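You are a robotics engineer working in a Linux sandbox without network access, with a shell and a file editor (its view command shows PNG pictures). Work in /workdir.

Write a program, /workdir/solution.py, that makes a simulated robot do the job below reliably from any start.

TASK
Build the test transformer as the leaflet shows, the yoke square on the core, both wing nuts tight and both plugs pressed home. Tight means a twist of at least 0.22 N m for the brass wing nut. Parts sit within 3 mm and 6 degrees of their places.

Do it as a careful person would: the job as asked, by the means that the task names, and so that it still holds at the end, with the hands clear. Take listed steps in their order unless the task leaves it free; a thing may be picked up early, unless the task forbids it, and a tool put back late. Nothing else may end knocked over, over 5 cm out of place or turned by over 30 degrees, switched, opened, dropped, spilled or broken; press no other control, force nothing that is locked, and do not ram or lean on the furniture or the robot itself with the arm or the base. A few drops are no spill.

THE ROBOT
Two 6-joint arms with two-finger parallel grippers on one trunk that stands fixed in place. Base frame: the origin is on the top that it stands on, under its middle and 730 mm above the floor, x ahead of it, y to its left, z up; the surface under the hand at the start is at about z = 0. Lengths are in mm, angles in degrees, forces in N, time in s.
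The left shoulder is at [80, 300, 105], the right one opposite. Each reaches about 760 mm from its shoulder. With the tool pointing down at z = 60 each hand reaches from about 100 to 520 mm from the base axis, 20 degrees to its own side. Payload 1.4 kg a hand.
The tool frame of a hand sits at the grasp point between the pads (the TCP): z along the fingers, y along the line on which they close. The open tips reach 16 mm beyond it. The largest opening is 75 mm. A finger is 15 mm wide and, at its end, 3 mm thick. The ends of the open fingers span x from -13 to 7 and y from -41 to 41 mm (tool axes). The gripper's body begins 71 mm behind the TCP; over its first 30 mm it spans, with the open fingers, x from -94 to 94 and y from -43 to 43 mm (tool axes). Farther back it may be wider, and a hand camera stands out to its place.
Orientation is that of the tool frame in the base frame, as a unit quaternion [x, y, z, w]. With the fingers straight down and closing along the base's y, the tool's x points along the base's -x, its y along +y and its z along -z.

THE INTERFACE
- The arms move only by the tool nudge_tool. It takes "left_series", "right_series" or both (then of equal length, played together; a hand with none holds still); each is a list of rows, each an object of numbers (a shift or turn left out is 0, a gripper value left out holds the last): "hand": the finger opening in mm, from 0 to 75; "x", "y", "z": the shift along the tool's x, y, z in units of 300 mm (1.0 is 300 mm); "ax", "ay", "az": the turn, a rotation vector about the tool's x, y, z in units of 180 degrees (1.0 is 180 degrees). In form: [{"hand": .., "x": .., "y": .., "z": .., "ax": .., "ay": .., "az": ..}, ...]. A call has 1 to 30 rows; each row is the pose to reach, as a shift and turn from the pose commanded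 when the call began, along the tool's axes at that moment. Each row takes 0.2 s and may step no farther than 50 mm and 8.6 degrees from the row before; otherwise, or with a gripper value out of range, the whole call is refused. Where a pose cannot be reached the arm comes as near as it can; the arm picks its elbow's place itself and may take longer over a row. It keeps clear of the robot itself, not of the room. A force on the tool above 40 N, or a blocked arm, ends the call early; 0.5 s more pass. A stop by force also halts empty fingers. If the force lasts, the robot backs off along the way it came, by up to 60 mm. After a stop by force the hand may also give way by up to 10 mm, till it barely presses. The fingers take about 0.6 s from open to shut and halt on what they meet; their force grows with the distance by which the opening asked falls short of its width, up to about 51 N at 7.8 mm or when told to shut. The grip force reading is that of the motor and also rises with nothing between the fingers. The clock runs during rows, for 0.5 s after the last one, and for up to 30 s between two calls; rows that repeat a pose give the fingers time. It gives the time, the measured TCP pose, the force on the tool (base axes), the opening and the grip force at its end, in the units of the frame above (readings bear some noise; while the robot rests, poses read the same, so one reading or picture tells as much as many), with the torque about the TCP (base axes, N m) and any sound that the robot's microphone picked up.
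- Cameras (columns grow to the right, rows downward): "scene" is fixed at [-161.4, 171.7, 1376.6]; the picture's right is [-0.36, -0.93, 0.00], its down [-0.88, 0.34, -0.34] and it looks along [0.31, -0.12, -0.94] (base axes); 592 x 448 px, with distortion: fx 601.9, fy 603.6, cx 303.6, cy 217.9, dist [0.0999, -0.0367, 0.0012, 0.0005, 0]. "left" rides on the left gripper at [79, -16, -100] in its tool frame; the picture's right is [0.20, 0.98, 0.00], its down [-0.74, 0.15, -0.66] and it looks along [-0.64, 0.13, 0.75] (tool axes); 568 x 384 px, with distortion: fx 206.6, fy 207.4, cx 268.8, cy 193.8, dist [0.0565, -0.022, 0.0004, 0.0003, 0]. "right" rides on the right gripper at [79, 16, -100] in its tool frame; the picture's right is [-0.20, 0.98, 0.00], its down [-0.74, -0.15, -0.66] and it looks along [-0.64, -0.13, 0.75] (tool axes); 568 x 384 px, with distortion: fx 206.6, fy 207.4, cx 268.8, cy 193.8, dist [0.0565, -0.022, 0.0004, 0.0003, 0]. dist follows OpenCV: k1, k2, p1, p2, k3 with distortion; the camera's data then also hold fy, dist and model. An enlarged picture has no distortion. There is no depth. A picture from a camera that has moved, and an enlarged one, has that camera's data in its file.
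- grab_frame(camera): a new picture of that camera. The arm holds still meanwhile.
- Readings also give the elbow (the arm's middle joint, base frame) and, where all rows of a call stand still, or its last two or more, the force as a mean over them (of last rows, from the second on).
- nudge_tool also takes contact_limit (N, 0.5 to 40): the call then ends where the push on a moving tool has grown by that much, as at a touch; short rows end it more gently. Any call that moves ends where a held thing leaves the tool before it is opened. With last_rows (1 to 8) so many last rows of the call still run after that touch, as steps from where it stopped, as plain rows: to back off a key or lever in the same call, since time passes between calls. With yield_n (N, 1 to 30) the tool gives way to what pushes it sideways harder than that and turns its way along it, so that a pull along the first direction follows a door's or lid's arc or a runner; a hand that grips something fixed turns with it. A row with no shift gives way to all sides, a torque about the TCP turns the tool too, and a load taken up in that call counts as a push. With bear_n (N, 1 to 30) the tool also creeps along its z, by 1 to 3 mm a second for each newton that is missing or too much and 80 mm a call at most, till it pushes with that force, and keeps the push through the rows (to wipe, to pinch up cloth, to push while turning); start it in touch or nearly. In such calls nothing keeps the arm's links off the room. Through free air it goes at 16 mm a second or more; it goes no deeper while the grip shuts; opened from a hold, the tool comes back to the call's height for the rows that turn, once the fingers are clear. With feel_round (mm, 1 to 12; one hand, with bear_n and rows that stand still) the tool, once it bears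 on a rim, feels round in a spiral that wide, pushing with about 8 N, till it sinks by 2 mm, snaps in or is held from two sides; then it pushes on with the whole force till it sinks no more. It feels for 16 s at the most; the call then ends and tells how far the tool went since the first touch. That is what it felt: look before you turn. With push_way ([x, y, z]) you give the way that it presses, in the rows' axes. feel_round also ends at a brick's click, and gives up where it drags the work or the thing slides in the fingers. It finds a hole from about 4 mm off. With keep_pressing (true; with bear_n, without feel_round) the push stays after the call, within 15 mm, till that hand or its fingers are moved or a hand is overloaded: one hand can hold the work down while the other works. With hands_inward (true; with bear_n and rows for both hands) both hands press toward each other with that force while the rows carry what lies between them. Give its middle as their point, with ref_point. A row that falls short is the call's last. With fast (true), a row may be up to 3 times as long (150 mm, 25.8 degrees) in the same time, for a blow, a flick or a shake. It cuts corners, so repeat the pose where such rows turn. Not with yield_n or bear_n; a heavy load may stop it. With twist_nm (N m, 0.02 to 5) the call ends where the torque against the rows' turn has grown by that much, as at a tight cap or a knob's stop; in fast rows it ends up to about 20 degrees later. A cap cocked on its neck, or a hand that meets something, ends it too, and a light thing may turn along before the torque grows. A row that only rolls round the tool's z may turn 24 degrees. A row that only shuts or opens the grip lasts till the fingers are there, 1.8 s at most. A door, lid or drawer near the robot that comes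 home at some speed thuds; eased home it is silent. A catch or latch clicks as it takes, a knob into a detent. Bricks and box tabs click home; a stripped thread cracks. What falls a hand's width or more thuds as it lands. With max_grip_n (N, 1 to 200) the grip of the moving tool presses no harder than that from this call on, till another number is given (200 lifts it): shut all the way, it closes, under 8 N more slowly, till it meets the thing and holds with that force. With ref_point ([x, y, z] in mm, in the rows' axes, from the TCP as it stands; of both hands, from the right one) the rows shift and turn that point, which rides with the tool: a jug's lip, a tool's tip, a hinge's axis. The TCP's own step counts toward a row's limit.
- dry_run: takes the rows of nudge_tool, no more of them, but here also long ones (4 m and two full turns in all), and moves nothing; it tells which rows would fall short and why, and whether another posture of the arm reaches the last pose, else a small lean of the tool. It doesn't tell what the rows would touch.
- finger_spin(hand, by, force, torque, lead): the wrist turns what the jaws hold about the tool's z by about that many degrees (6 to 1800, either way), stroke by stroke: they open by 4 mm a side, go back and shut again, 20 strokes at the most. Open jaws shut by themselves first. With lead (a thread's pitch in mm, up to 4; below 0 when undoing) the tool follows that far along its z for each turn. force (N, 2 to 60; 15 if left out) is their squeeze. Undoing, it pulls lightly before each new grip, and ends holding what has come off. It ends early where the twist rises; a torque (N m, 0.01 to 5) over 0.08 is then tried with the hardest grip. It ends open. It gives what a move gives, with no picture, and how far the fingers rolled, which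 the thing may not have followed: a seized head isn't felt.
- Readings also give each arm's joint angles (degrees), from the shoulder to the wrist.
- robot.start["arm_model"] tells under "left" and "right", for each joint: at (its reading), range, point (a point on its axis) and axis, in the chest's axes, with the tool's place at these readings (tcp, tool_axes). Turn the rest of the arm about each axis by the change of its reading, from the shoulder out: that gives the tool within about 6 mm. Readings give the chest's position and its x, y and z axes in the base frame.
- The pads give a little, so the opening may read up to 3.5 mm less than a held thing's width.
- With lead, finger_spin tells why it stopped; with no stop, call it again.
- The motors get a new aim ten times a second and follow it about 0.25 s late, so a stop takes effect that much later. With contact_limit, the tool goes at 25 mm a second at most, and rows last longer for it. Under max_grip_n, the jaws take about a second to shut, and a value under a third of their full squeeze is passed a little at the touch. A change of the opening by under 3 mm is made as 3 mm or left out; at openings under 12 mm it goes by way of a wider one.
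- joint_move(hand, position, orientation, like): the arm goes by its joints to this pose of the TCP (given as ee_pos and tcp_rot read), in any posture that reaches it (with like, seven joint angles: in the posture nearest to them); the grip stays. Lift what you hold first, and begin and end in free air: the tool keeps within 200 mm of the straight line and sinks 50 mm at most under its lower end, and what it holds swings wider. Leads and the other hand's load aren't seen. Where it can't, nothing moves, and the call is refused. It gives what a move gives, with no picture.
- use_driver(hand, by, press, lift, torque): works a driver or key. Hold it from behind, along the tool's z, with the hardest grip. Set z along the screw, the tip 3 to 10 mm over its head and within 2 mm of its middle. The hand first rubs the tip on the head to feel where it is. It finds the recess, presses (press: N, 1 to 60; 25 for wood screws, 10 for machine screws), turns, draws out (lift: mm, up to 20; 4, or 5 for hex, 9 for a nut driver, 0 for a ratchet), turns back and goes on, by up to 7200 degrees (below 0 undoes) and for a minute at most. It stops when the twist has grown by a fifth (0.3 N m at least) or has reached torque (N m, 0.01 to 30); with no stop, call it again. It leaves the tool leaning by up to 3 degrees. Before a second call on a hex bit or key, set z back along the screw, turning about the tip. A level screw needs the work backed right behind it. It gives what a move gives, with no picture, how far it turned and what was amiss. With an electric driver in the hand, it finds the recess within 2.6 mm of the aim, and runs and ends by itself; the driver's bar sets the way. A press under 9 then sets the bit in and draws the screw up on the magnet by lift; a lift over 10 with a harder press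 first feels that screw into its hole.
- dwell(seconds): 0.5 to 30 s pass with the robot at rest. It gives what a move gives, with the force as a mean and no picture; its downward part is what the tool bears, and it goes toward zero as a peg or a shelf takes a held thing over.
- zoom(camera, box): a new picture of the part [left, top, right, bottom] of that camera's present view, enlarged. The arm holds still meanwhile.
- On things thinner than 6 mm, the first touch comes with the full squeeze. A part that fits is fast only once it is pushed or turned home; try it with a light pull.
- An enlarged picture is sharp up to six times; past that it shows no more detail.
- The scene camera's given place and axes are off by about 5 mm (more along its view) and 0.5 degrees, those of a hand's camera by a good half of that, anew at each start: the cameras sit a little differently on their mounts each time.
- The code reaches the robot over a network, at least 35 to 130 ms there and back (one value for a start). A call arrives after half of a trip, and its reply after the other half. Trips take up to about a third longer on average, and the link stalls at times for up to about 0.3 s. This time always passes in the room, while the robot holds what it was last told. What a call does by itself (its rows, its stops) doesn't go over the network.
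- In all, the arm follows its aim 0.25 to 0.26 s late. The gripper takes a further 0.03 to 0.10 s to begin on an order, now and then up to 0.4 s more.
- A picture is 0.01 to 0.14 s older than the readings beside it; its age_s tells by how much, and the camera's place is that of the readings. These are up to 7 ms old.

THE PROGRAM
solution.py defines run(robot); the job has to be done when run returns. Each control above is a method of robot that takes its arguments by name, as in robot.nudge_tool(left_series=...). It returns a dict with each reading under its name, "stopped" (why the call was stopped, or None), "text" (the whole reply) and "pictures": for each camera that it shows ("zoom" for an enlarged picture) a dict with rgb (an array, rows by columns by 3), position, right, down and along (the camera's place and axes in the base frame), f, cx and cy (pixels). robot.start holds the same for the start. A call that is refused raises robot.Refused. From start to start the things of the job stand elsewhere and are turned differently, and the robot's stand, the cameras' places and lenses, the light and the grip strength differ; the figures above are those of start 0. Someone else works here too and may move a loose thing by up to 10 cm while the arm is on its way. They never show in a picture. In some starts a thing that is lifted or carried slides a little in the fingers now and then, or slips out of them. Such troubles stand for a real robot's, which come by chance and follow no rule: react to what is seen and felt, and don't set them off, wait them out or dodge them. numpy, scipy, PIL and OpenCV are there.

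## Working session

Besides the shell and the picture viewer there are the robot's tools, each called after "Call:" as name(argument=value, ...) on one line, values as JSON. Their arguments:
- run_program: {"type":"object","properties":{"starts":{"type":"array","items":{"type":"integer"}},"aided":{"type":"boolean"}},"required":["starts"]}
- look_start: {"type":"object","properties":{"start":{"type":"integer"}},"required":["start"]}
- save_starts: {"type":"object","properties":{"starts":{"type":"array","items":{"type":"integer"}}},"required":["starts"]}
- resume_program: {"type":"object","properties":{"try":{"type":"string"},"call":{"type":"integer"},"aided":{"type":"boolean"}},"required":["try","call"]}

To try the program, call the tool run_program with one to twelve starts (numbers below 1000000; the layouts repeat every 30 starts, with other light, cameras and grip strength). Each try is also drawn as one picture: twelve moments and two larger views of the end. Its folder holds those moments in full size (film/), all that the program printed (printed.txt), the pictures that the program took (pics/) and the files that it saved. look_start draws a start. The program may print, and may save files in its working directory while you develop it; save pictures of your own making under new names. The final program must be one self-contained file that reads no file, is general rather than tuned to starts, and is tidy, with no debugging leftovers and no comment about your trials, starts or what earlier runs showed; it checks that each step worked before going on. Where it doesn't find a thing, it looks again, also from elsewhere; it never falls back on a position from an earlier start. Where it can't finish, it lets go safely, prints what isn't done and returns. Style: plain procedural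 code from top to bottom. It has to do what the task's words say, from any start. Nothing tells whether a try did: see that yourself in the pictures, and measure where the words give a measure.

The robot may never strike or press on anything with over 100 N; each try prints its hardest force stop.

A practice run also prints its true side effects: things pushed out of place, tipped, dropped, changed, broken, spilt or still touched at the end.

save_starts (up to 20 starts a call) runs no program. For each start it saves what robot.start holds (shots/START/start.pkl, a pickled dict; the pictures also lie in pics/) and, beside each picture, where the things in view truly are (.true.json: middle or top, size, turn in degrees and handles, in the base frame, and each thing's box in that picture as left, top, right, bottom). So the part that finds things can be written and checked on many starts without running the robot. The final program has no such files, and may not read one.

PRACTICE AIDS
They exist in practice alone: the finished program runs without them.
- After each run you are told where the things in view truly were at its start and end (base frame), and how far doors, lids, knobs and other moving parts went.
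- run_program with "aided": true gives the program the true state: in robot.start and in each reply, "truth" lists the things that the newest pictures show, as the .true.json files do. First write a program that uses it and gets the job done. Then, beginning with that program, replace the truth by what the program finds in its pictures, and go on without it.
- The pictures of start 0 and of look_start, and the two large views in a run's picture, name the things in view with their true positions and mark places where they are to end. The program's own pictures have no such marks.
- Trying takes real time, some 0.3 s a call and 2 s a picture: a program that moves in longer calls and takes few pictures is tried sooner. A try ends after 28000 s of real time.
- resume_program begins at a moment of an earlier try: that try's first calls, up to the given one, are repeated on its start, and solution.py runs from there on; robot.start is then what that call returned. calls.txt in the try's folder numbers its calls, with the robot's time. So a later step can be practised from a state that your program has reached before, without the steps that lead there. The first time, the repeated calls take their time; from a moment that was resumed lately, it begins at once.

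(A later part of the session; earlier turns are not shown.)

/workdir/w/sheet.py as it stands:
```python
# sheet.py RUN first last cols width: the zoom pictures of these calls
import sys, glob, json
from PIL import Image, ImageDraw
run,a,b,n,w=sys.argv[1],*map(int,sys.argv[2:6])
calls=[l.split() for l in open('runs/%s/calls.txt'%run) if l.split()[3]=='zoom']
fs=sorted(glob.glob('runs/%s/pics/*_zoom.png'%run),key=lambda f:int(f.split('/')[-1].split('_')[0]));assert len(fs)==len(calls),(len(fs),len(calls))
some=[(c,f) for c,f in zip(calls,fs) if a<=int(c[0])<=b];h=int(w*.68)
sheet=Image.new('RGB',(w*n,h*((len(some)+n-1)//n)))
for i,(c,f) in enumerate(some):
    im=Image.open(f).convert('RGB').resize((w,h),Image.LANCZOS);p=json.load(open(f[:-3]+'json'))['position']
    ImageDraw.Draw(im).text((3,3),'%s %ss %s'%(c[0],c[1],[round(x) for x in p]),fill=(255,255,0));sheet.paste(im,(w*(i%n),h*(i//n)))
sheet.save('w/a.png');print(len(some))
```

Call:
run_program(starts=[221,222,223,224,225,226,227,228,229,250,242,245], aided=false)

```text
start 221: the program ran to its end; ended at 1146 s after 569 calls; force stops 0; side effects: none; picture: runs/025_start221/film.png
truly, at the start (base frame, mm): fibre spacer middle [220.0, 75.0, 14.0], turned -90.0 degrees; red coil middle [321.0, 86.0, 35.0], turned -144.0 degrees; fibre spacer middle [220.0, -275.0, 14.0], turned -90.0 degrees; blue coil middle [371.0, -281.0, 35.0], turned 40.0 degrees; insulating plate middle [230.0, 235.0, 25.0], turned -90.0 degrees; iron yoke middle [330.0, 235.0, 23.0], turned -86.0 degrees; clamp bar middle [405.0, 170.0, 26.0], turned -90.0 degrees; brass wing nut middle [283.0, -227.0, 18.0], turned 178.0 degrees; brass wing nut middle [267.0, -441.0, 18.0], turned -25.0 degrees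; lamp plug middle [318.0, -512.0, 17.0], turned -86.0 degrees; black measuring lead middle [411.0, 372.0, 2.0]; red measuring lead middle [411.0, 425.0, 2.0]; black test plug middle [542.0, 358.0, 7.0], turned -90.0 degrees; black test plug middle [542.0, 386.0, 7.0], turned -90.0 degrees; blue antistatic t-shirt middle [585.0, -217.0, 49.0], its own corners (two of the hem, then the upper outer ends) [[493.0, -226.0, 10.0], [595.0, -198.0, 7.0], [504.0, -346.0, 17.0], [517.0, -158.0, 6.0]], the middle of its top edge [693.0, -249.0, 10.0], 12% lying open; washing basket middle [593.0, -240.0, 60.0], turned -90.0 degrees
truly, at the end (base frame, mm): fibre spacer middle [295.0, -142.0, 58.0], turned -1.0 degrees; red coil middle [288.0, -58.0, 87.0], turned -90.0 degrees; fibre spacer middle [295.0, -57.0, 58.0], turned 0.0 degrees; blue coil middle [288.0, -142.0, 87.0], turned -90.0 degrees; insulating plate middle [295.0, -100.0, 115.0], turned -90.0 degrees; iron yoke middle [293.0, -101.0, 133.0], turned -91.0 degrees; clamp bar middle [295.0, -100.0, 150.0], turned -90.0 degrees; brass wing nut middle [295.0, -190.0, 164.0], turned -79.0 degrees; brass wing nut middle [295.0, -10.0, 164.0], turned 125.0 degrees; bridging plug middle [260.0, -57.0, 117.0], turned 90.0 degrees; lamp plug middle [260.0, -142.0, 121.0], turned 90.0 degrees; red measuring lead middle [411.0, 425.0, 2.0]; black measuring lead middle [411.0, 372.0, 2.0]; yellow measuring lead middle [412.0, -572.0, 2.0]; blue measuring lead middle [411.0, -625.0, 2.0]; red test plug middle [542.0, 439.0, 7.0], turned -90.0 degrees
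The right spacer has to be taken anew.
The transformer is built.

start 222: the program ran to its end; ended at 439 s after 216 calls; force stops 0; side effects: none; picture: runs/025_start222/film.png
truly, at the start (base frame, mm): fibre spacer middle [258.0, 99.0, 14.0], turned -169.0 degrees; red coil middle [380.0, 124.0, 35.0], turned -65.0 degrees; fibre spacer middle [277.0, -313.0, 14.0], turned -113.0 degrees; blue coil middle [391.0, -323.0, 35.0], turned -92.0 degrees; insulating plate middle [280.0, 235.0, 25.0], turned -90.0 degrees; iron yoke middle [380.0, 235.0, 23.0], turned -86.0 degrees; clamp bar middle [455.0, 170.0, 26.0], turned -90.0 degrees; brass wing nut middle [429.0, -437.0, 18.0], turned -47.0 degrees; brass wing nut middle [270.0, -440.0, 20.0], turned -60.0 degrees; bridging plug middle [323.0, -380.0, 17.0], turned -66.0 degrees; lamp plug middle [423.0, -556.0, 12.0], turned -41.0 degrees; black measuring lead middle [461.0, 372.0, 2.0]; red measuring lead middle [461.0, 425.0, 2.0]; transformer stand middle [345.0, -100.0, 89.0], turned -90.0 degrees; black test plug middle [592.0, 358.0, 7.0], turned -90.0 degrees; transformer kit board middle [365.0, -100.0, 13.0], turned -90.0 degrees
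truly, at the end (base frame, mm): red coil middle [337.0, -58.0, 87.0], turned -90.0 degrees; blue coil middle [337.0, -142.0, 87.0], turned -90.0 degrees; insulating plate middle [345.0, -100.0, 115.0], turned -90.0 degrees; iron yoke middle [345.0, -100.0, 133.0], turned -90.0 degrees; clamp bar middle [345.0, -100.0, 150.0], turned -90.0 degrees; brass wing nut middle [428.0, -435.0, 17.0], turned -47.0 degrees; brass wing nut middle [270.0, -440.0, 20.0], turned -60.0 degrees; bridging plug middle [323.0, -380.0, 17.0], turned -66.0 degrees; lamp plug middle [423.0, -556.0, 12.0], turned -41.0 degrees; red measuring lead middle [461.0, 425.0, 2.0]; black measuring lead middle [461.0, 372.0, 2.0]; yellow measuring lead middle [462.0, -572.0, 2.0]; blue measuring lead middle [461.0, -625.0, 2.0]; red test plug middle [592.0, 439.0, 7.0], turned -90.0 degrees; red test plug middle [592.0, 411.0, 7.0], turned -90.0 degrees; black test plug middle [592.0, 386.0, 7.0], turned -90.0 degrees
Not done: bar, left nut, right nut, bridging plug, lamp plug

start 223: the program ran to its end; ended at 1014 s after 509 calls; force stops 0; side effects: none; picture: runs/025_start223/film.png
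truly, at the start (base frame, mm): fibre spacer middle [291.0, 240.0, 14.0], turned -180.0 degrees; red coil middle [328.0, 149.0, 35.0], turned -91.0 degrees; fibre spacer middle [249.0, -190.0, 14.0], turned -54.0 degrees; blue coil middle [346.0, -211.0, 35.0], turned -31.0 degrees; insulating plate middle [230.0, 335.0, 25.0], turned -90.0 degrees; iron yoke middle [308.0, 337.0, 23.0], turned 121.0 degrees; clamp bar middle [405.0, 270.0, 26.0], turned -90.0 degrees; brass wing nut middle [209.0, -67.0, 18.0], turned -85.0 degrees; brass wing nut middle [362.0, -336.0, 18.0], turned -161.0 degrees; bridging plug middle [233.0, -327.0, 17.0], turned 3.0 degrees; lamp plug middle [416.0, -351.0, 17.0], turned 123.0 degrees; transformer leaflet middle [595.0, 228.0, 133.0], turned -90.0 degrees; black measuring lead middle [411.0, 472.0, 2.0]; yellow measuring lead middle [412.0, -472.0, 2.0]; black test plug middle [542.0, 458.0, 7.0], turned -90.0 degrees; yellow test plug middle [542.0, -458.0, 7.0], turned -90.0 degrees
truly, at the end (base frame, mm): fibre spacer middle [295.0, 42.0, 58.0], turned 0.0 degrees; red coil middle [288.0, 42.0, 87.0], turned -90.0 degrees; fibre spacer middle [295.0, -42.0, 58.0], turned -89.0 degrees; blue coil middle [287.0, -42.0, 87.0], turned -89.0 degrees; insulating plate middle [295.0, 0.0, 115.0], turned 90.0 degrees; iron yoke middle [296.0, 0.0, 133.0], turned 90.0 degrees; clamp bar middle [295.0, -1.0, 150.0], turned -91.0 degrees; brass wing nut middle [295.0, -90.0, 164.0], turned -81.0 degrees; brass wing nut middle [295.0, 90.0, 164.0], turned 129.0 degrees; bridging plug middle [260.0, 43.0, 117.0], turned 90.0 degrees; lamp plug middle [259.0, -42.0, 121.0], turned 91.0 degrees; black measuring lead middle [411.0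, 472.0, 2.0]; yellow measuring lead middle [412.0, -472.0, 2.0]; red measuring lead middle [411.0, 525.0, 2.0]; blue measuring lead middle [411.0, -525.0, 2.0]; black test plug middle [542.0, 458.0, 7.0], turned -90.0 degrees
The yoke has to be taken anew.
The left nut has to be taken anew.
The transformer is built.

start 224: the program ran to its end; ended at 979 s after 478 calls; force stops 0; side effects: none; picture: runs/025_start224/film.png
truly, at the start (base frame, mm): fibre spacer middle [270.0, 225.0, 14.0], turned -90.0 degrees; red coil middle [368.0, 283.0, 35.0], turned 97.0 degrees; fibre spacer middle [261.0, -99.0, 14.0], turned -72.0 degrees; blue coil middle [423.0, -143.0, 35.0], turned 13.0 degrees; insulating plate middle [280.0, 385.0, 25.0], turned -90.0 degrees; iron yoke middle [380.0, 385.0, 23.0], turned -86.0 degrees; clamp bar middle [455.0, 320.0, 26.0], turned -90.0 degrees; brass wing nut middle [285.0, -193.0, 18.0], turned -141.0 degrees; brass wing nut middle [332.0, -168.0, 18.0], turned 11.0 degrees; bridging plug middle [420.0, -244.0, 17.0], turned 139.0 degrees; lamp plug middle [432.0, -327.0, 17.0], turned -10.0 degrees; yellow measuring lead middle [462.0, -422.0, 2.0]; blue measuring lead middle [461.0, -475.0, 2.0]; transformer leaflet middle [645.0, 278.0, 133.0], turned -90.0 degrees; yellow test plug middle [592.0, -408.0, 7.0], turned -90.0 degrees; black measuring lead middle [461.0, 522.0, 2.0]
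truly, at the end (base frame, mm): fibre spacer middle [345.0, 92.0, 58.0], turned -180.0 degrees; red coil middle [337.0, 92.0, 87.0], turned -90.0 degrees; fibre spacer middle [345.0, 8.0, 58.0], turned 0.0 degrees; blue coil middle [337.0, 8.0, 87.0], turned -90.0 degrees; insulating plate middle [345.0, 50.0, 115.0], turned 90.0 degrees; iron yoke middle [344.0, 50.0, 133.0], turned 90.0 degrees; clamp bar middle [345.0, 50.0, 150.0], turned 90.0 degrees; brass wing nut middle [345.0, -40.0, 164.0], turned 96.0 degrees; brass wing nut middle [345.0, 140.0, 164.0], turned 39.0 degrees; bridging plug middle [309.0, 92.0, 117.0], turned 90.0 degrees; lamp plug middle [309.0, 8.0, 121.0], turned 90.0 degrees; yellow measuring lead middle [462.0, -422.0, 2.0]; blue measuring lead middle [461.0, -475.0, 2.0]; black measuring lead middle [461.0, 522.0, 2.0]; red measuring lead middle [461.0, 575.0, 2.0]; yellow test plug middle [592.0, -436.0, 7.0], turned -90.0 degrees
The left nut has to be taken anew.
The transformer is built.

start 225: the program ran to its end; ended at 1223 s after 587 calls; force stops 0; side effects: none; picture: runs/025_start225/film.png
truly, at the start (base frame, mm): fibre spacer middle [221.0, 261.0, 14.0], turned -134.0 degrees; red coil middle [346.0, 271.0, 35.0], turned 9.0 degrees; fibre spacer middle [211.0, -159.0, 14.0], turned 74.0 degrees; blue coil middle [377.0, -161.0, 35.0], turned 16.0 degrees; insulating plate middle [230.0, 385.0, 25.0], turned -90.0 degrees; iron yoke middle [330.0, 385.0, 23.0], turned -86.0 degrees; clamp bar middle [405.0, 320.0, 26.0], turned -90.0 degrees; brass wing nut middle [236.0, -293.0, 18.0], turned 64.0 degrees; brass wing nut middle [365.0, -257.0, 18.0], turned -42.0 degrees; bridging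 plug middle [361.0, -75.0, 17.0], turned 4.0 degrees; lamp plug middle [328.0, -372.0, 17.0], turned 25.0 degrees; yellow measuring lead middle [412.0, -422.0, 2.0]; transformer leaflet middle [595.0, 278.0, 133.0], turned -90.0 degrees; blue measuring lead middle [411.0, -475.0, 2.0]; blue test plug middle [542.0, -461.0, 7.0], turned -90.0 degrees; black measuring lead middle [411.0, 522.0, 2.0]
truly, at the end (base frame, mm): fibre spacer middle [295.0, 8.0, 58.0], turned 0.0 degrees; red coil middle [287.0, 92.0, 87.0], turned -90.0 degrees; fibre spacer middle [295.0, 92.0, 58.0], turned 90.0 degrees; blue coil middle [287.0, 8.0, 87.0], turned -90.0 degrees; insulating plate middle [295.0, 50.0, 115.0], turned 90.0 degrees; iron yoke middle [294.0, 49.0, 133.0], turned 90.0 degrees; clamp bar middle [295.0, 51.0, 150.0], turned 90.0 degrees; brass wing nut middle [295.0, -40.0, 164.0], turned 129.0 degrees; brass wing nut middle [295.0, 140.0, 164.0], turned 39.0 degrees; bridging plug middle [259.0, 92.0, 117.0], turned 90.0 degrees; lamp plug middle [259.0, 8.0, 121.0], turned 90.0 degrees; yellow measuring lead middle [412.0, -422.0, 2.0]; blue measuring lead middle [411.0, -475.0, 2.0]; black measuring lead middle [411.0, 522.0, 2.0]; red measuring lead middle [411.0, 575.0, 2.0]; yellow test plug middle [542.0, -436.0, 7.0], turned -90.0 degrees
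The right spacer has to be taken anew.
The right spacer has to be taken anew.
The right nut has to be taken anew.
The transformer is built.

start 226: the program ran to its end; ended at 1107 s after 550 calls; force stops 0; side effects: none; picture: runs/025_start226/film.png
truly, at the start (base frame, mm): fibre spacer middle [270.0, 225.0, 14.0], turned -90.0 degrees; red coil middle [380.0, 207.0, 35.0], turned 106.0 degrees; fibre spacer middle [257.0, -152.0, 14.0], turned -41.0 degrees; blue coil middle [489.0, -325.0, 35.0], turned 121.0 degrees; insulating plate middle [280.0, 385.0, 25.0], turned -90.0 degrees; iron yoke middle [376.0, 350.0, 23.0], turned 134.0 degrees; clamp bar middle [455.0, 320.0, 26.0], turned -90.0 degrees; brass wing nut middle [283.0, -296.0, 18.0], turned -20.0 degrees; brass wing nut middle [347.0, -211.0, 18.0], turned 37.0 degrees; bridging plug middle [326.0, -281.0, 17.0], turned 158.0 degrees; lamp plug middle [492.0, -88.0, 17.0], turned 63.0 degrees; yellow measuring lead middle [462.0, -422.0, 2.0]; blue measuring lead middle [461.0, -475.0, 2.0]; transformer leaflet middle [645.0, 278.0, 133.0], turned -90.0 degrees; yellow test plug middle [592.0, -408.0, 7.0], turned -90.0 degrees; black measuring lead middle [461.0, 522.0, 2.0]
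truly, at the end (base frame, mm): fibre spacer middle [345.0, 93.0, 58.0], turned 180.0 degrees; red coil middle [337.0, 93.0, 87.0], turned -90.0 degrees; fibre spacer middle [345.0, 9.0, 58.0], turned 90.0 degrees; blue coil middle [337.0, 9.0, 87.0], turned -90.0 degrees; insulating plate middle [345.0, 51.0, 115.0], turned 90.0 degrees; iron yoke middle [345.0, 50.0, 133.0], turned 90.0 degrees; clamp bar middle [344.0, 50.0, 150.0], turned 90.0 degrees; brass wing nut middle [344.0, -40.0, 164.0], turned 98.0 degrees; brass wing nut middle [345.0, 140.0, 164.0], turned 41.0 degrees; bridging plug middle [309.0, 93.0, 118.0], turned 90.0 degrees; lamp plug middle [309.0, 9.0, 121.0], turned 90.0 degrees; yellow measuring lead middle [462.0, -422.0, 2.0]; blue measuring lead middle [461.0, -475.0, 2.0]; black measuring lead middle [461.0, 522.0, 2.0]; red measuring lead middle [461.0, 575.0, 2.0]; yellow test plug middle [592.0, -436.0, 7.0], turned -90.0 degrees
The left nut has to be taken anew.
The left nut has to be taken anew.
The left nut has to be taken anew.
The right nut has to be taken anew.
The transformer is built.

start 227: the program crashed; ended at 916 s after 436 calls; force stops 0; side effects: none; picture: runs/025_start227/film.png
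truly, at the start (base frame, mm): fibre spacer middle [270.0, 175.0, 14.0], turned -90.0 degrees; red coil middle [387.0, 196.0, 35.0], turned -67.0 degrees; fibre spacer middle [432.0, -287.0, 14.0], turned -97.0 degrees; blue coil middle [327.0, -172.0, 35.0], turned -18.0 degrees; insulating plate middle [280.0, 335.0, 25.0], turned -90.0 degrees; iron yoke middle [395.0, 307.0, 23.0], turned 80.0 degrees; clamp bar middle [455.0, 270.0, 26.0], turned -90.0 degrees; brass wing nut middle [297.0, -264.0, 18.0], turned -45.0 degrees; brass wing nut middle [403.0, -133.0, 18.0], turned -19.0 degrees; bridging plug middle [257.0, -131.0, 17.0], turned 26.0 degrees; lamp plug middle [361.0, -439.0, 17.0], turned -50.0 degrees; black measuring lead middle [461.0, 472.0, 2.0]; yellow measuring lead middle [462.0, -472.0, 2.0]; transformer leaflet middle [645.0, 228.0, 133.0], turned -90.0 degrees; red measuring lead middle [461.0, 525.0, 2.0]; blue measuring lead middle [461.0, -525.0, 2.0]
truly, at the end (base frame, mm): red coil middle [337.0, 42.0, 87.0], turned -91.0 degrees; blue coil middle [337.0, -42.0, 87.0], turned -90.0 degrees; insulating plate middle [345.0, 0.0, 115.0], turned -90.0 degrees; iron yoke middle [345.0, 0.0, 133.0], turned -90.0 degrees; clamp bar middle [345.0, 0.0, 150.0], turned -90.0 degrees; brass wing nut middle [345.0, 90.0, 164.0], turned 126.0 degrees; brass wing nut middle [345.0, -90.0, 164.0], turned 96.0 degrees; bridging plug middle [309.0, 43.0, 117.0], turned 89.0 degrees; lamp plug middle [254.0, -208.0, 17.0], turned 180.0 degrees; transformer stand middle [345.0, 0.0, 89.0], turned -90.0 degrees; transformer kit board middle [365.0, 0.0, 13.0], turned -90.0 degrees; yellow measuring lead middle [462.0, -472.0, 2.0]; blue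 measuring lead middle [461.0, -525.0, 2.0]; blue antistatic t-shirt middle [635.0, -117.0, 49.0], its own corners (two of the hem, then the upper outer ends) [[543.0, -126.0, 10.0], [645.0, -98.0, 7.0], [554.0, -246.0, 17.0], [567.0, -58.0, 6.0]], the middle of its top edge [743.0, -149.0, 10.0], 12% lying open; washing basket middle [643.0, -140.0, 60.0], turned -90.0 degrees; yellow test plug middle [592.0, -458.0, 7.0], turned -90.0 degrees
pt/tools/robot_link.py", line 74, in <module>
  File "solution.py", line 2344, in run
    build()
    ~~~~~^^
  File "solution.py", line 2332, in build
    if not fit_part(name, *place):
           ~~~~~~~~^^^^^^^^^^^^^^
  File "solution.py", line 2310, in fit_part
    misses = 0 if pick(side, name, grip, width) else misses + 1
                  ~~~~^^^^^^^^^^^^^^^^^^^^^^^^^
  File "solution.py", line 1721, in pick
    if not travel(side, joints_for(side, shift(0, 0, min(60, top + 45)) @ planned @ grip), opening):
           ~~~~~~^^^^^^^^^^^^^^^^^^^^^^^^^^^^^^^^^^^^^^^^^^^^^^^^^^^^^^^^^^^^^^^^^^^^^^^^^^^^^^^^^^
  File "solution.py", line 988, in travel
    return not play(side, rows_along([arm["joints"], goal])) and np.abs(goal - arm["joints"]).max() < 4
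               ~~~~^^^^^^^^^^^^^^^^^^^^^^^^^^^^^^^^^^^^^^^^^
  File "solution.py", line 954, in play
    return send(side, aims, opening, fast)
  File "solution.py", line 925, in send
    count = 1 + int(strides(before, aim, 47, 25 if fast else 8.2))
                    ~~~~~~~^^^^^^^^^^^^^^^^^^^^^^^^^^^^^^^^^^^^^^
  File "solution.py", line 844, in strides
    return 6 * max((np.array(apart(p, q)) / (millimetres, degrees)).max() for p, q in zip(poses, poses[1:]))
               ~~~^^^^^^^^^^^^^^^^^^^^^^^^^^^^^^^^^^^^^^^^^^^^^^^^^^^^^^^^^^^^^^^^^^^^^^^^^^^^^^^^^^^^^^^^^^
  File "solution.py", line 844, in <genexpr>
    return 6 * max((np.array(apart(p, q)) / (millimetres, degrees)).max() for p, q in zip(poses, poses[1:]))
                             ~~~~~^^^^^^
  File "solution.py", line 78, in apart
    six = to_six(inv(a) @ b)
  File "solution.py", line 57, in to_six
    return np.r_[pose[:3, 3], np.degrees(Rotation.from_matrix(pose[:3, :3]).as_rotvec())]
                                         ~~~~~~~~~~~~~~~~~~~~^^^^^^^^^^^^^^
  File "scipy/spatial/transform/_rotation.pyx", line 1159, in scipy.spatial.transform._rotation.Rotation.from_matrix
    u, s, vh = gufunc(a, signature=signature)
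               ~~~~~~^^^^^^^^^^^^^^^^^^^^^^^^
    raise LinAlgError("SVD did not converge")
numpy.linalg.LinAlgError: SVD did not converge

start 228: the program ran to its end; ended at 1229 s after 563 calls; force stops 0; side effects: none; picture: runs/025_start228/film.png
truly, at the start (base frame, mm): fibre spacer middle [220.0, 125.0, 14.0], turned -90.0 degrees; red coil middle [293.0, 134.0, 35.0], turned 7.0 degrees; blue coil middle [335.0, -261.0, 35.0], turned -157.0 degrees; insulating plate middle [230.0, 285.0, 25.0], turned -90.0 degrees; iron yoke middle [330.0, 285.0, 23.0], turned -86.0 degrees; clamp bar middle [405.0, 220.0, 26.0], turned -90.0 degrees; brass wing nut middle [220.0, -281.0, 18.0], turned 83.0 degrees; brass wing nut middle [236.0, -377.0, 18.0], turned -93.0 degrees; bridging plug middle [352.0, -335.0, 17.0], turned 179.0 degrees; lamp plug middle [432.0, -328.0, 17.0], turned -61.0 degrees; black measuring lead middle [411.0, 422.0, 2.0]; red measuring lead middle [411.0, 475.0, 2.0]; transformer leaflet middle [595.0, 178.0, 133.0], turned -90.0 degrees; washing basket middle [593.0, -190.0, 60.0], turned -90.0 degrees; blue antistatic t-shirt middle [585.0, -167.0, 49.0], its own corners (two of the hem, then the upper outer ends) [[493.0, -176.0, 10.0], [595.0, -148.0, 7.0], [504.0, -296.0, 17.0], [517.0, -108.0, 6.0]], the middle of its top edge [693.0, -199.0, 10.0], 12% lying open; red test plug middle [542.0, 461.0, 7.0], turned -90.0 degrees
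truly, at the end (base frame, mm): red coil middle [287.0, -8.0, 87.0], turned -90.0 degrees; blue coil middle [287.0, -92.0, 87.0], turned -89.0 degrees; insulating plate middle [295.0, -50.0, 115.0], turned -90.0 degrees; iron yoke middle [295.0, -49.0, 133.0], turned -90.0 degrees; clamp bar middle [295.0, -50.0, 150.0], turned -90.0 degrees; brass wing nut middle [242.0, -278.0, 17.0], turned 39.0 degrees; brass wing nut middle [295.0, 40.0, 164.0], turned 126.0 degrees; bridging plug middle [352.0, -335.0, 17.0], turned 179.0 degrees; lamp plug middle [432.0, -328.0, 17.0], turned -61.0 degrees; black measuring lead middle [411.0, 422.0, 2.0]; red measuring lead middle [411.0, 475.0, 2.0]; yellow measuring lead middle [412.0, -522.0, 2.0]; blue measuring lead middle [411.0, -575.0, 2.0]; black test plug middle [542.0, 436.0, 7.0], turned -90.0 degrees; red test plug middle [542.0, 461.0, 7.0], turned -90.0 degrees; red test plug middle [542.0, 489.0, 7.0], turned -90.0 degrees
The left nut has to be taken anew.
The right nut has to be taken anew.
The right nut has to be taken anew.
The right nut has to be taken anew.
The right nut has to be taken anew.
The right nut has to be taken anew.
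The right nut has to be taken anew.
The right nut has to be taken anew.
The right nut has to be taken anew.
The right nut has to be taken anew.
The right nut has to be taken anew.
The right nut has to be taken anew.
Not done: right nut, bridging plug, lamp plug

start 229: the program ran to its end; ended at 978 s after 482 calls; force stops 0; side effects: none; picture: runs/025_start229/film.png
truly, at the start (base frame, mm): fibre spacer middle [270.0, 175.0, 14.0], turned -90.0 degrees; red coil middle [375.0, 173.0, 35.0], turned -102.0 degrees; fibre spacer middle [260.0, -190.0, 14.0], turned 92.0 degrees; blue coil middle [412.0, -150.0, 35.0], turned 89.0 degrees; insulating plate middle [280.0, 335.0, 25.0], turned -90.0 degrees; iron yoke middle [395.0, 307.0, 23.0], turned -89.0 degrees; clamp bar middle [455.0, 270.0, 26.0], turned -90.0 degrees; brass wing nut middle [304.0, -298.0, 18.0], turned -91.0 degrees; brass wing nut middle [426.0, -250.0, 18.0], turned -95.0 degrees; bridging plug middle [317.0, -157.0, 17.0], turned 114.0 degrees; lamp plug middle [416.0, -401.0, 17.0], turned 159.0 degrees; black measuring lead middle [461.0, 472.0, 2.0]; yellow measuring lead middle [462.0, -472.0, 2.0]; transformer leaflet middle [645.0, 228.0, 133.0], turned -90.0 degrees; red measuring lead middle [461.0, 525.0, 2.0]; blue measuring lead middle [461.0, -525.0, 2.0]
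truly, at the end (base frame, mm): fibre spacer middle [345.0, 42.0, 58.0], turned 180.0 degrees; red coil middle [337.0, 42.0, 87.0], turned -91.0 degrees; fibre spacer middle [345.0, -42.0, 58.0], turned 180.0 degrees; blue coil middle [337.0, -42.0, 87.0], turned -90.0 degrees; insulating plate middle [345.0, 0.0, 115.0], turned -90.0 degrees; iron yoke middle [346.0, 1.0, 133.0], turned 90.0 degrees; clamp bar middle [344.0, -1.0, 150.0], turned -90.0 degrees; brass wing nut middle [345.0, -90.0, 164.0], turned -81.0 degrees; brass wing nut middle [345.0, 90.0, 164.0], turned 125.0 degrees; bridging plug middle [309.0, 43.0, 118.0], turned 89.0 degrees; lamp plug middle [310.0, -42.0, 122.0], turned 90.0 degrees; yellow measuring lead middle [462.0, -472.0, 2.0]; black measuring lead middle [461.0, 472.0, 2.0]; blue measuring lead middle [461.0, -525.0, 2.0]; red measuring lead middle [461.0, 525.0, 2.0]; yellow test plug middle [592.0, -458.0, 7.0], turned -90.0 degrees
The bridging plug has to be taken anew.
The transformer is built.

start 250: the program ran to its end; ended at 916 s after 452 calls; force stops 0; side effects: none; picture: runs/025_start250/film.png
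truly, at the start (base frame, mm): fibre spacer middle [262.0, 267.0, 14.0], turned -179.0 degrees; red coil middle [357.0, 280.0, 35.0], turned -86.0 degrees; fibre spacer middle [270.0, -75.0, 14.0], turned -90.0 degrees; blue coil middle [357.0, -92.0, 35.0], turned -110.0 degrees; insulating plate middle [280.0, 435.0, 25.0], turned -90.0 degrees; iron yoke middle [380.0, 435.0, 23.0], turned -86.0 degrees; clamp bar middle [455.0, 370.0, 26.0], turned -90.0 degrees; brass wing nut middle [268.0, -240.0, 18.0], turned 140.0 degrees; brass wing nut middle [328.0, -162.0, 18.0], turned -20.0 degrees; bridging plug middle [329.0, -215.0, 17.0], turned -133.0 degrees; lamp plug middle [467.0, -160.0, 17.0], turned 123.0 degrees; yellow measuring lead middle [462.0, -372.0, 2.0]; blue measuring lead middle [461.0, -425.0, 2.0]; transformer stand middle [345.0, 100.0, 89.0], turned -90.0 degrees; yellow test plug middle [592.0, -358.0, 7.0], turned -90.0 degrees; transformer kit board middle [365.0, 100.0, 13.0], turned -90.0 degrees
truly, at the end (base frame, mm): fibre spacer middle [345.0, 142.0, 58.0], turned -180.0 degrees; red coil middle [337.0, 142.0, 87.0], turned -90.0 degrees; fibre spacer middle [345.0, 58.0, 58.0], turned 1.0 degrees; blue coil middle [337.0, 58.0, 87.0], turned -90.0 degrees; insulating plate middle [345.0, 100.0, 115.0], turned 90.0 degrees; iron yoke middle [344.0, 99.0, 133.0], turned 90.0 degrees; clamp bar middle [345.0, 101.0, 150.0], turned 90.0 degrees; brass wing nut middle [345.0, 10.0, 164.0], turned 101.0 degrees; brass wing nut middle [345.0, 190.0, 164.0], turned 69.0 degrees; bridging plug middle [309.0, 142.0, 118.0], turned 90.0 degrees; lamp plug middle [309.0, 58.0, 122.0], turned 90.0 degrees; blue measuring lead middle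 [461.0, -425.0, 2.0]; yellow measuring lead middle [462.0, -372.0, 2.0]; black measuring lead middle [461.0, 572.0, 2.0]; red measuring lead middle [461.0, 625.0, 2.0]; transformer stand middle [345.0, 100.0, 89.0], turned -90.0 degrees
The blue coil has to be taken anew.
The left nut has to be taken anew.
The transformer is built.

start 242: the program ran to its end; ended at 882 s after 450 calls; force stops 0; side effects: none; picture: runs/025_start242/film.png
truly, at the start (base frame, mm): fibre spacer middle [259.0, 255.0, 14.0], turned 76.0 degrees; red coil middle [358.0, 242.0, 35.0], turned -65.0 degrees; fibre spacer middle [264.0, -165.0, 14.0], turned 126.0 degrees; blue coil middle [357.0, -142.0, 35.0], turned -110.0 degrees; insulating plate middle [280.0, 385.0, 25.0], turned -90.0 degrees; iron yoke middle [380.0, 385.0, 23.0], turned -86.0 degrees; clamp bar middle [455.0, 320.0, 26.0], turned -90.0 degrees; brass wing nut middle [332.0, -220.0, 18.0], turned -143.0 degrees; brass wing nut middle [335.0, -291.0, 18.0], turned -99.0 degrees; bridging plug middle [430.0, -271.0, 17.0], turned 12.0 degrees; lamp plug middle [423.0, -374.0, 17.0], turned -119.0 degrees; yellow measuring lead middle [462.0, -422.0, 2.0]; blue measuring lead middle [461.0, -475.0, 2.0]; transformer leaflet middle [645.0, 278.0, 133.0], turned -90.0 degrees; yellow test plug middle [592.0, -408.0, 7.0], turned -90.0 degrees; black measuring lead middle [461.0, 522.0, 2.0]
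truly, at the end (base frame, mm): fibre spacer middle [345.0, 92.0, 58.0], turned 0.0 degrees; red coil middle [337.0, 92.0, 87.0], turned -90.0 degrees; fibre spacer middle [345.0, 8.0, 58.0], turned -180.0 degrees; blue coil middle [337.0, 8.0, 87.0], turned -90.0 degrees; insulating plate middle [345.0, 50.0, 115.0], turned 90.0 degrees; iron yoke middle [345.0, 50.0, 133.0], turned 90.0 degrees; clamp bar middle [345.0, 51.0, 150.0], turned 90.0 degrees; brass wing nut middle [345.0, 140.0, 164.0], turned -141.0 degrees; brass wing nut middle [345.0, -40.0, 164.0], turned 101.0 degrees; bridging plug middle [309.0, 93.0, 118.0], turned 90.0 degrees; lamp plug middle [309.0, 8.0, 121.0], turned 90.0 degrees; yellow measuring lead middle [462.0, -422.0, 2.0]; blue measuring lead middle [461.0, -475.0, 2.0]; black measuring lead middle [461.0, 522.0, 2.0]; red measuring lead middle [461.0, 575.0, 2.0]; yellow test plug middle [592.0, -436.0, 7.0], turned -90.0 degrees
The left spacer has to be taken anew.
The left nut has to be taken anew.
The right nut has to be taken anew.
The transformer is built.

start 245: the program ran to its end; ended at 978 s after 504 calls; force stops 0; side effects: none; picture: runs/025_start245/film.png
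truly, at the start (base frame, mm): fibre spacer middle [270.0, 125.0, 14.0], turned -90.0 degrees; red coil middle [358.0, 142.0, 35.0], turned -65.0 degrees; fibre spacer middle [344.0, -246.0, 14.0], turned 175.0 degrees; blue coil middle [422.0, -263.0, 35.0], turned -20.0 degrees; insulating plate middle [280.0, 285.0, 25.0], turned -90.0 degrees; iron yoke middle [380.0, 285.0, 23.0], turned -86.0 degrees; clamp bar middle [455.0, 220.0, 26.0], turned -90.0 degrees; brass wing nut middle [414.0, -387.0, 18.0], turned -24.0 degrees; brass wing nut middle [267.0, -305.0, 18.0], turned -118.0 degrees; bridging plug middle [319.0, -398.0, 17.0], turned 129.0 degrees; lamp plug middle [422.0, -460.0, 17.0], turned 123.0 degrees; black measuring lead middle [461.0, 422.0, 2.0]; red measuring lead middle [461.0, 475.0, 2.0]; black test plug middle [592.0, 408.0, 7.0], turned -90.0 degrees; black test plug middle [592.0, 436.0, 7.0], turned -90.0 degrees; yellow measuring lead middle [462.0, -522.0, 2.0]
truly, at the end (base frame, mm): fibre spacer middle [345.0, -8.0, 58.0], turned 180.0 degrees; red coil middle [338.0, -8.0, 87.0], turned -90.0 degrees; fibre spacer middle [345.0, -92.0, 58.0], turned 179.0 degrees; blue coil middle [337.0, -92.0, 87.0], turned -90.0 degrees; insulating plate middle [345.0, -50.0, 115.0], turned -90.0 degrees; iron yoke middle [345.0, -49.0, 133.0], turned -90.0 degrees; clamp bar middle [345.0, -49.0, 150.0], turned -91.0 degrees; brass wing nut middle [345.0, 40.0, 164.0], turned 128.0 degrees; bridging plug middle [309.0, -8.0, 117.0], turned 90.0 degrees; lamp plug middle [309.0, -92.0, 122.0], turned 90.0 degrees; black measuring lead middle [461.0, 422.0, 2.0]; red measuring lead middle [461.0, 475.0, 2.0]; yellow measuring lead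 middle [462.0, -522.0, 2.0]; blue measuring lead middle [461.0, -575.0, 2.0]; black test plug middle [592.0, 436.0, 7.0], turned -90.0 degrees; black test plug middle [592.0, 408.0, 7.0], turned -90.0 degrees
The right nut has to be taken anew.
The transformer is built.
```

```bash
cd /workdir; cp solution.py final_025.py; awk '$1>=160{printf "%s:%s:%s ", $1,$2,substr($4,1,1)}' runs/025_start222/calls.txt; echo; python3 w/sheet.py 025_start222 160 216 5 320; echo; tail -12 runs/025_start227/calls.txt
```

```text
160:294.8:n 161:294.9:z 162:295.7:z 163:298.2:n 164:298.4:z 165:301.3:n 166:301.5:z 167:304.1:n 168:304.2:z 169:305.9:n 170:307.2:n 171:308.7:n 172:308.8:z 173:314.3:n 174:317.6:n 175:317.8:z 176:319.5:n 177:319.6:z 178:321.0:n 179:322.6:n 180:324.3:n 181:324.4:z 182:328.7:n 183:328.8:z 184:332.2:n 185:332.3:z 186:333.1:z 187:336.6:n 188:336.7:z 189:340.1:n 190:340.2:z 191:342.8:n 192:343.6:n 193:344.9:n 194:346.3:n 195:346.5:z 196:357.0:n 197:361.5:n 198:361.6:z 199:368.2:n 200:368.3:z 201:376.3:n 202:376.4:z 203:387.7:n 204:391.0:n 205:391.2:z 206:395.9:n 207:396.1:z 208:405.3:n 209:405.5:z 210:412.4:n 211:416.8:n 212:416.9:z 213:427.1:n 214:430.5:n 215:430.6:z 216:438.5:n 
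23

425 892.0 s nudge_tool
426 892.2 s zoom
427 896.9 s nudge_tool
428 897.1 s zoom
429 899.6 s nudge_tool
430 900.4 s nudge_tool
431 901.7 s nudge_tool
432 903.5 s nudge_tool
433 907.0 s nudge_tool
434 914.1 s nudge_tool
435 914.9 s nudge_tool
436 915.8 s joint_move
```

View /workdir/w/a.png

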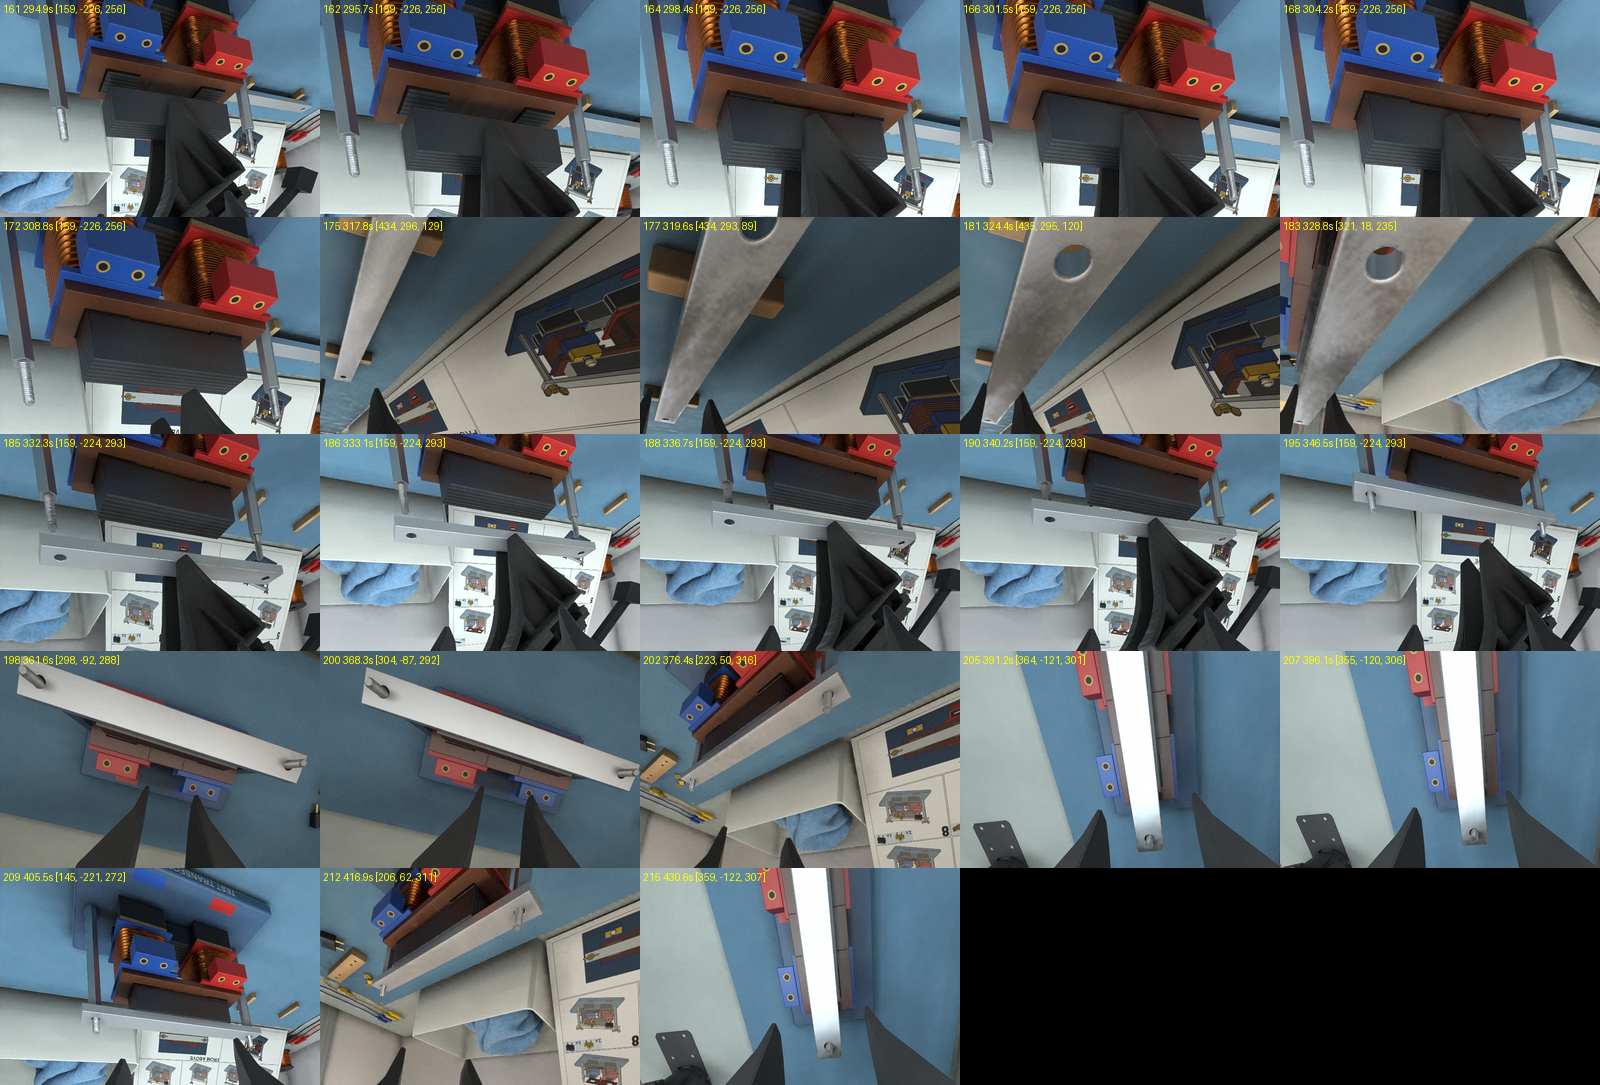

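```bash
cd /workdir; awk '$1>=335{printf "%s:%s:%s ", $1,$2,substr($4,1,1)}' runs/025_start228/calls.txt; echo; python3 w/sheet.py 025_start228 345 470 8 205; cp w/a.png w/b.png; python3 w/sheet.py 025_start228 471 563 8 205
```

```text
335:742.1:n 336:742.2:z 337:748.7:n 338:748.8:z 339:751.5:n 340:753.5:n 341:756.1:n 342:757.1:n 343:758.9:n 344:760.5:n 345:764.6:n 346:764.7:z 347:773.1:n 348:773.3:z 349:775.4:n 350:775.5:z 351:777.1:n 352:778.7:n 353:780.3:n 354:780.4:z 355:786.4:n 356:786.5:z 357:788.5:n 358:789.3:j 359:790.1:n 360:791.3:n 361:792.9:n 362:794.5:n 363:795.9:n 364:804.4:n 365:805.4:n 366:805.5:z 367:813.0:n 368:813.1:z 369:817.6:n 370:817.7:z 371:819.4:n 372:821.2:n 373:822.8:n 374:822.9:z 375:828.8:n 376:828.9:z 377:830.9:n 378:831.7:j 379:832.5:n 380:833.5:n 381:835.1:n 382:836.7:n 383:838.1:n 384:846.2:n 385:846.3:z 386:854.7:n 387:854.8:z 388:859.1:n 389:859.2:z 390:861.0:n 391:862.6:n 392:864.2:n 393:864.3:z 394:870.3:n 395:870.4:z 396:872.4:n 397:873.2:j 398:874.0:n 399:875.2:n 400:876.9:n 401:878.5:n 402:879.9:n 403:888.0:n 404:889.0:n 405:889.1:z 406:895.6:n 407:895.7:z 408:900.6:n 409:900.8:z 410:902.4:n 411:904.0:n 412:905.6:n 413:905.7:z 414:911.5:n 415:911.6:z 416:913.5:n 417:914.3:j 418:915.1:n 419:916.3:n 420:917.9:n 421:919.5:n 422:920.9:n 423:929.1:n 424:930.1:n 425:930.2:z 426:937.4:n 427:937.5:z 428:942.0:n 429:942.1:z 430:943.8:n 431:945.4:n 432:947.0:n 433:947.1:z 434:958.4:n 435:958.5:z 436:960.5:n 437:961.3:j 438:962.1:n 439:963.3:n 440:964.9:n 441:966.5:n 442:968.0:n 443:975.7:n 444:975.8:z 445:983.3:n 446:983.4:z 447:987.7:n 448:987.8:z 449:989.5:n 450:991.1:n 451:992.7:n 452:992.8:z 453:998.8:n 454:998.9:z 455:1001.0:n 456:1001.8:j 457:1002.6:n 458:1003.8:n 459:1005.4:n 460:1007.0:n 461:1008.4:n 462:1016.3:n 463:1016.4:z 464:1023.6:n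 465:1023.7:z 466:1027.8:n 467:1027.9:z 468:1029.5:n 469:1031.1:n 470:1032.7:n 471:1032.8:z 472:1038.7:n 473:1038.8:z 474:1040.8:n 475:1041.6:j 476:1042.4:n 477:1043.4:n 478:1045.0:n 479:1046.6:n 480:1048.0:n 481:1056.2:n 482:1057.2:n 483:1057.3:z 484:1063.7:n 485:1063.8:z 486:1066.9:n 487:1067.0:z 488:1068.7:n 489:1070.3:n 490:1071.9:n 491:1072.0:z 492:1077.9:n 493:1078.0:z 494:1080.0:n 495:1080.8:j 496:1081.7:n 497:1082.8:n 498:1084.5:n 499:1086.1:n 500:1087.5:n 501:1095.8:n 502:1096.8:n 503:1096.9:z 504:1104.2:n 505:1104.3:z 506:1109.1:n 507:1109.2:z 508:1110.9:n 509:1112.5:n 510:1114.2:n 511:1114.3:z 512:1120.1:n 513:1120.2:z 514:1122.3:n 515:1123.1:j 516:1123.9:n 517:1125.3:n 518:1126.9:n 519:1128.5:n 520:1129.9:n 521:1137.8:n 522:1137.9:z 523:1145.6:n 524:1145.7:z 525:1150.1:n 526:1150.2:z 527:1151.8:n 528:1153.5:n 529:1155.1:n 530:1155.2:z 531:1161.2:n 532:1161.3:z 533:1163.4:n 534:1164.2:j 535:1165.0:n 536:1166.2:n 537:1167.8:n 538:1169.4:n 539:1170.8:n 540:1179.0:n 541:1180.0:n 542:1180.1:z 543:1186.0:n 544:1186.1:z 545:1190.9:n 546:1191.0:z 547:1192.7:n 548:1194.3:n 549:1195.9:n 550:1196.0:z 551:1201.3:n 552:1201.4:z 553:1203.4:n 554:1204.2:j 555:1205.0:n 556:1206.2:n 557:1207.9:n 558:1209.5:n 559:1210.9:n 560:1219.1:n 561:1220.1:n 562:1220.2:z 563:1229.0:n 
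33
23
```

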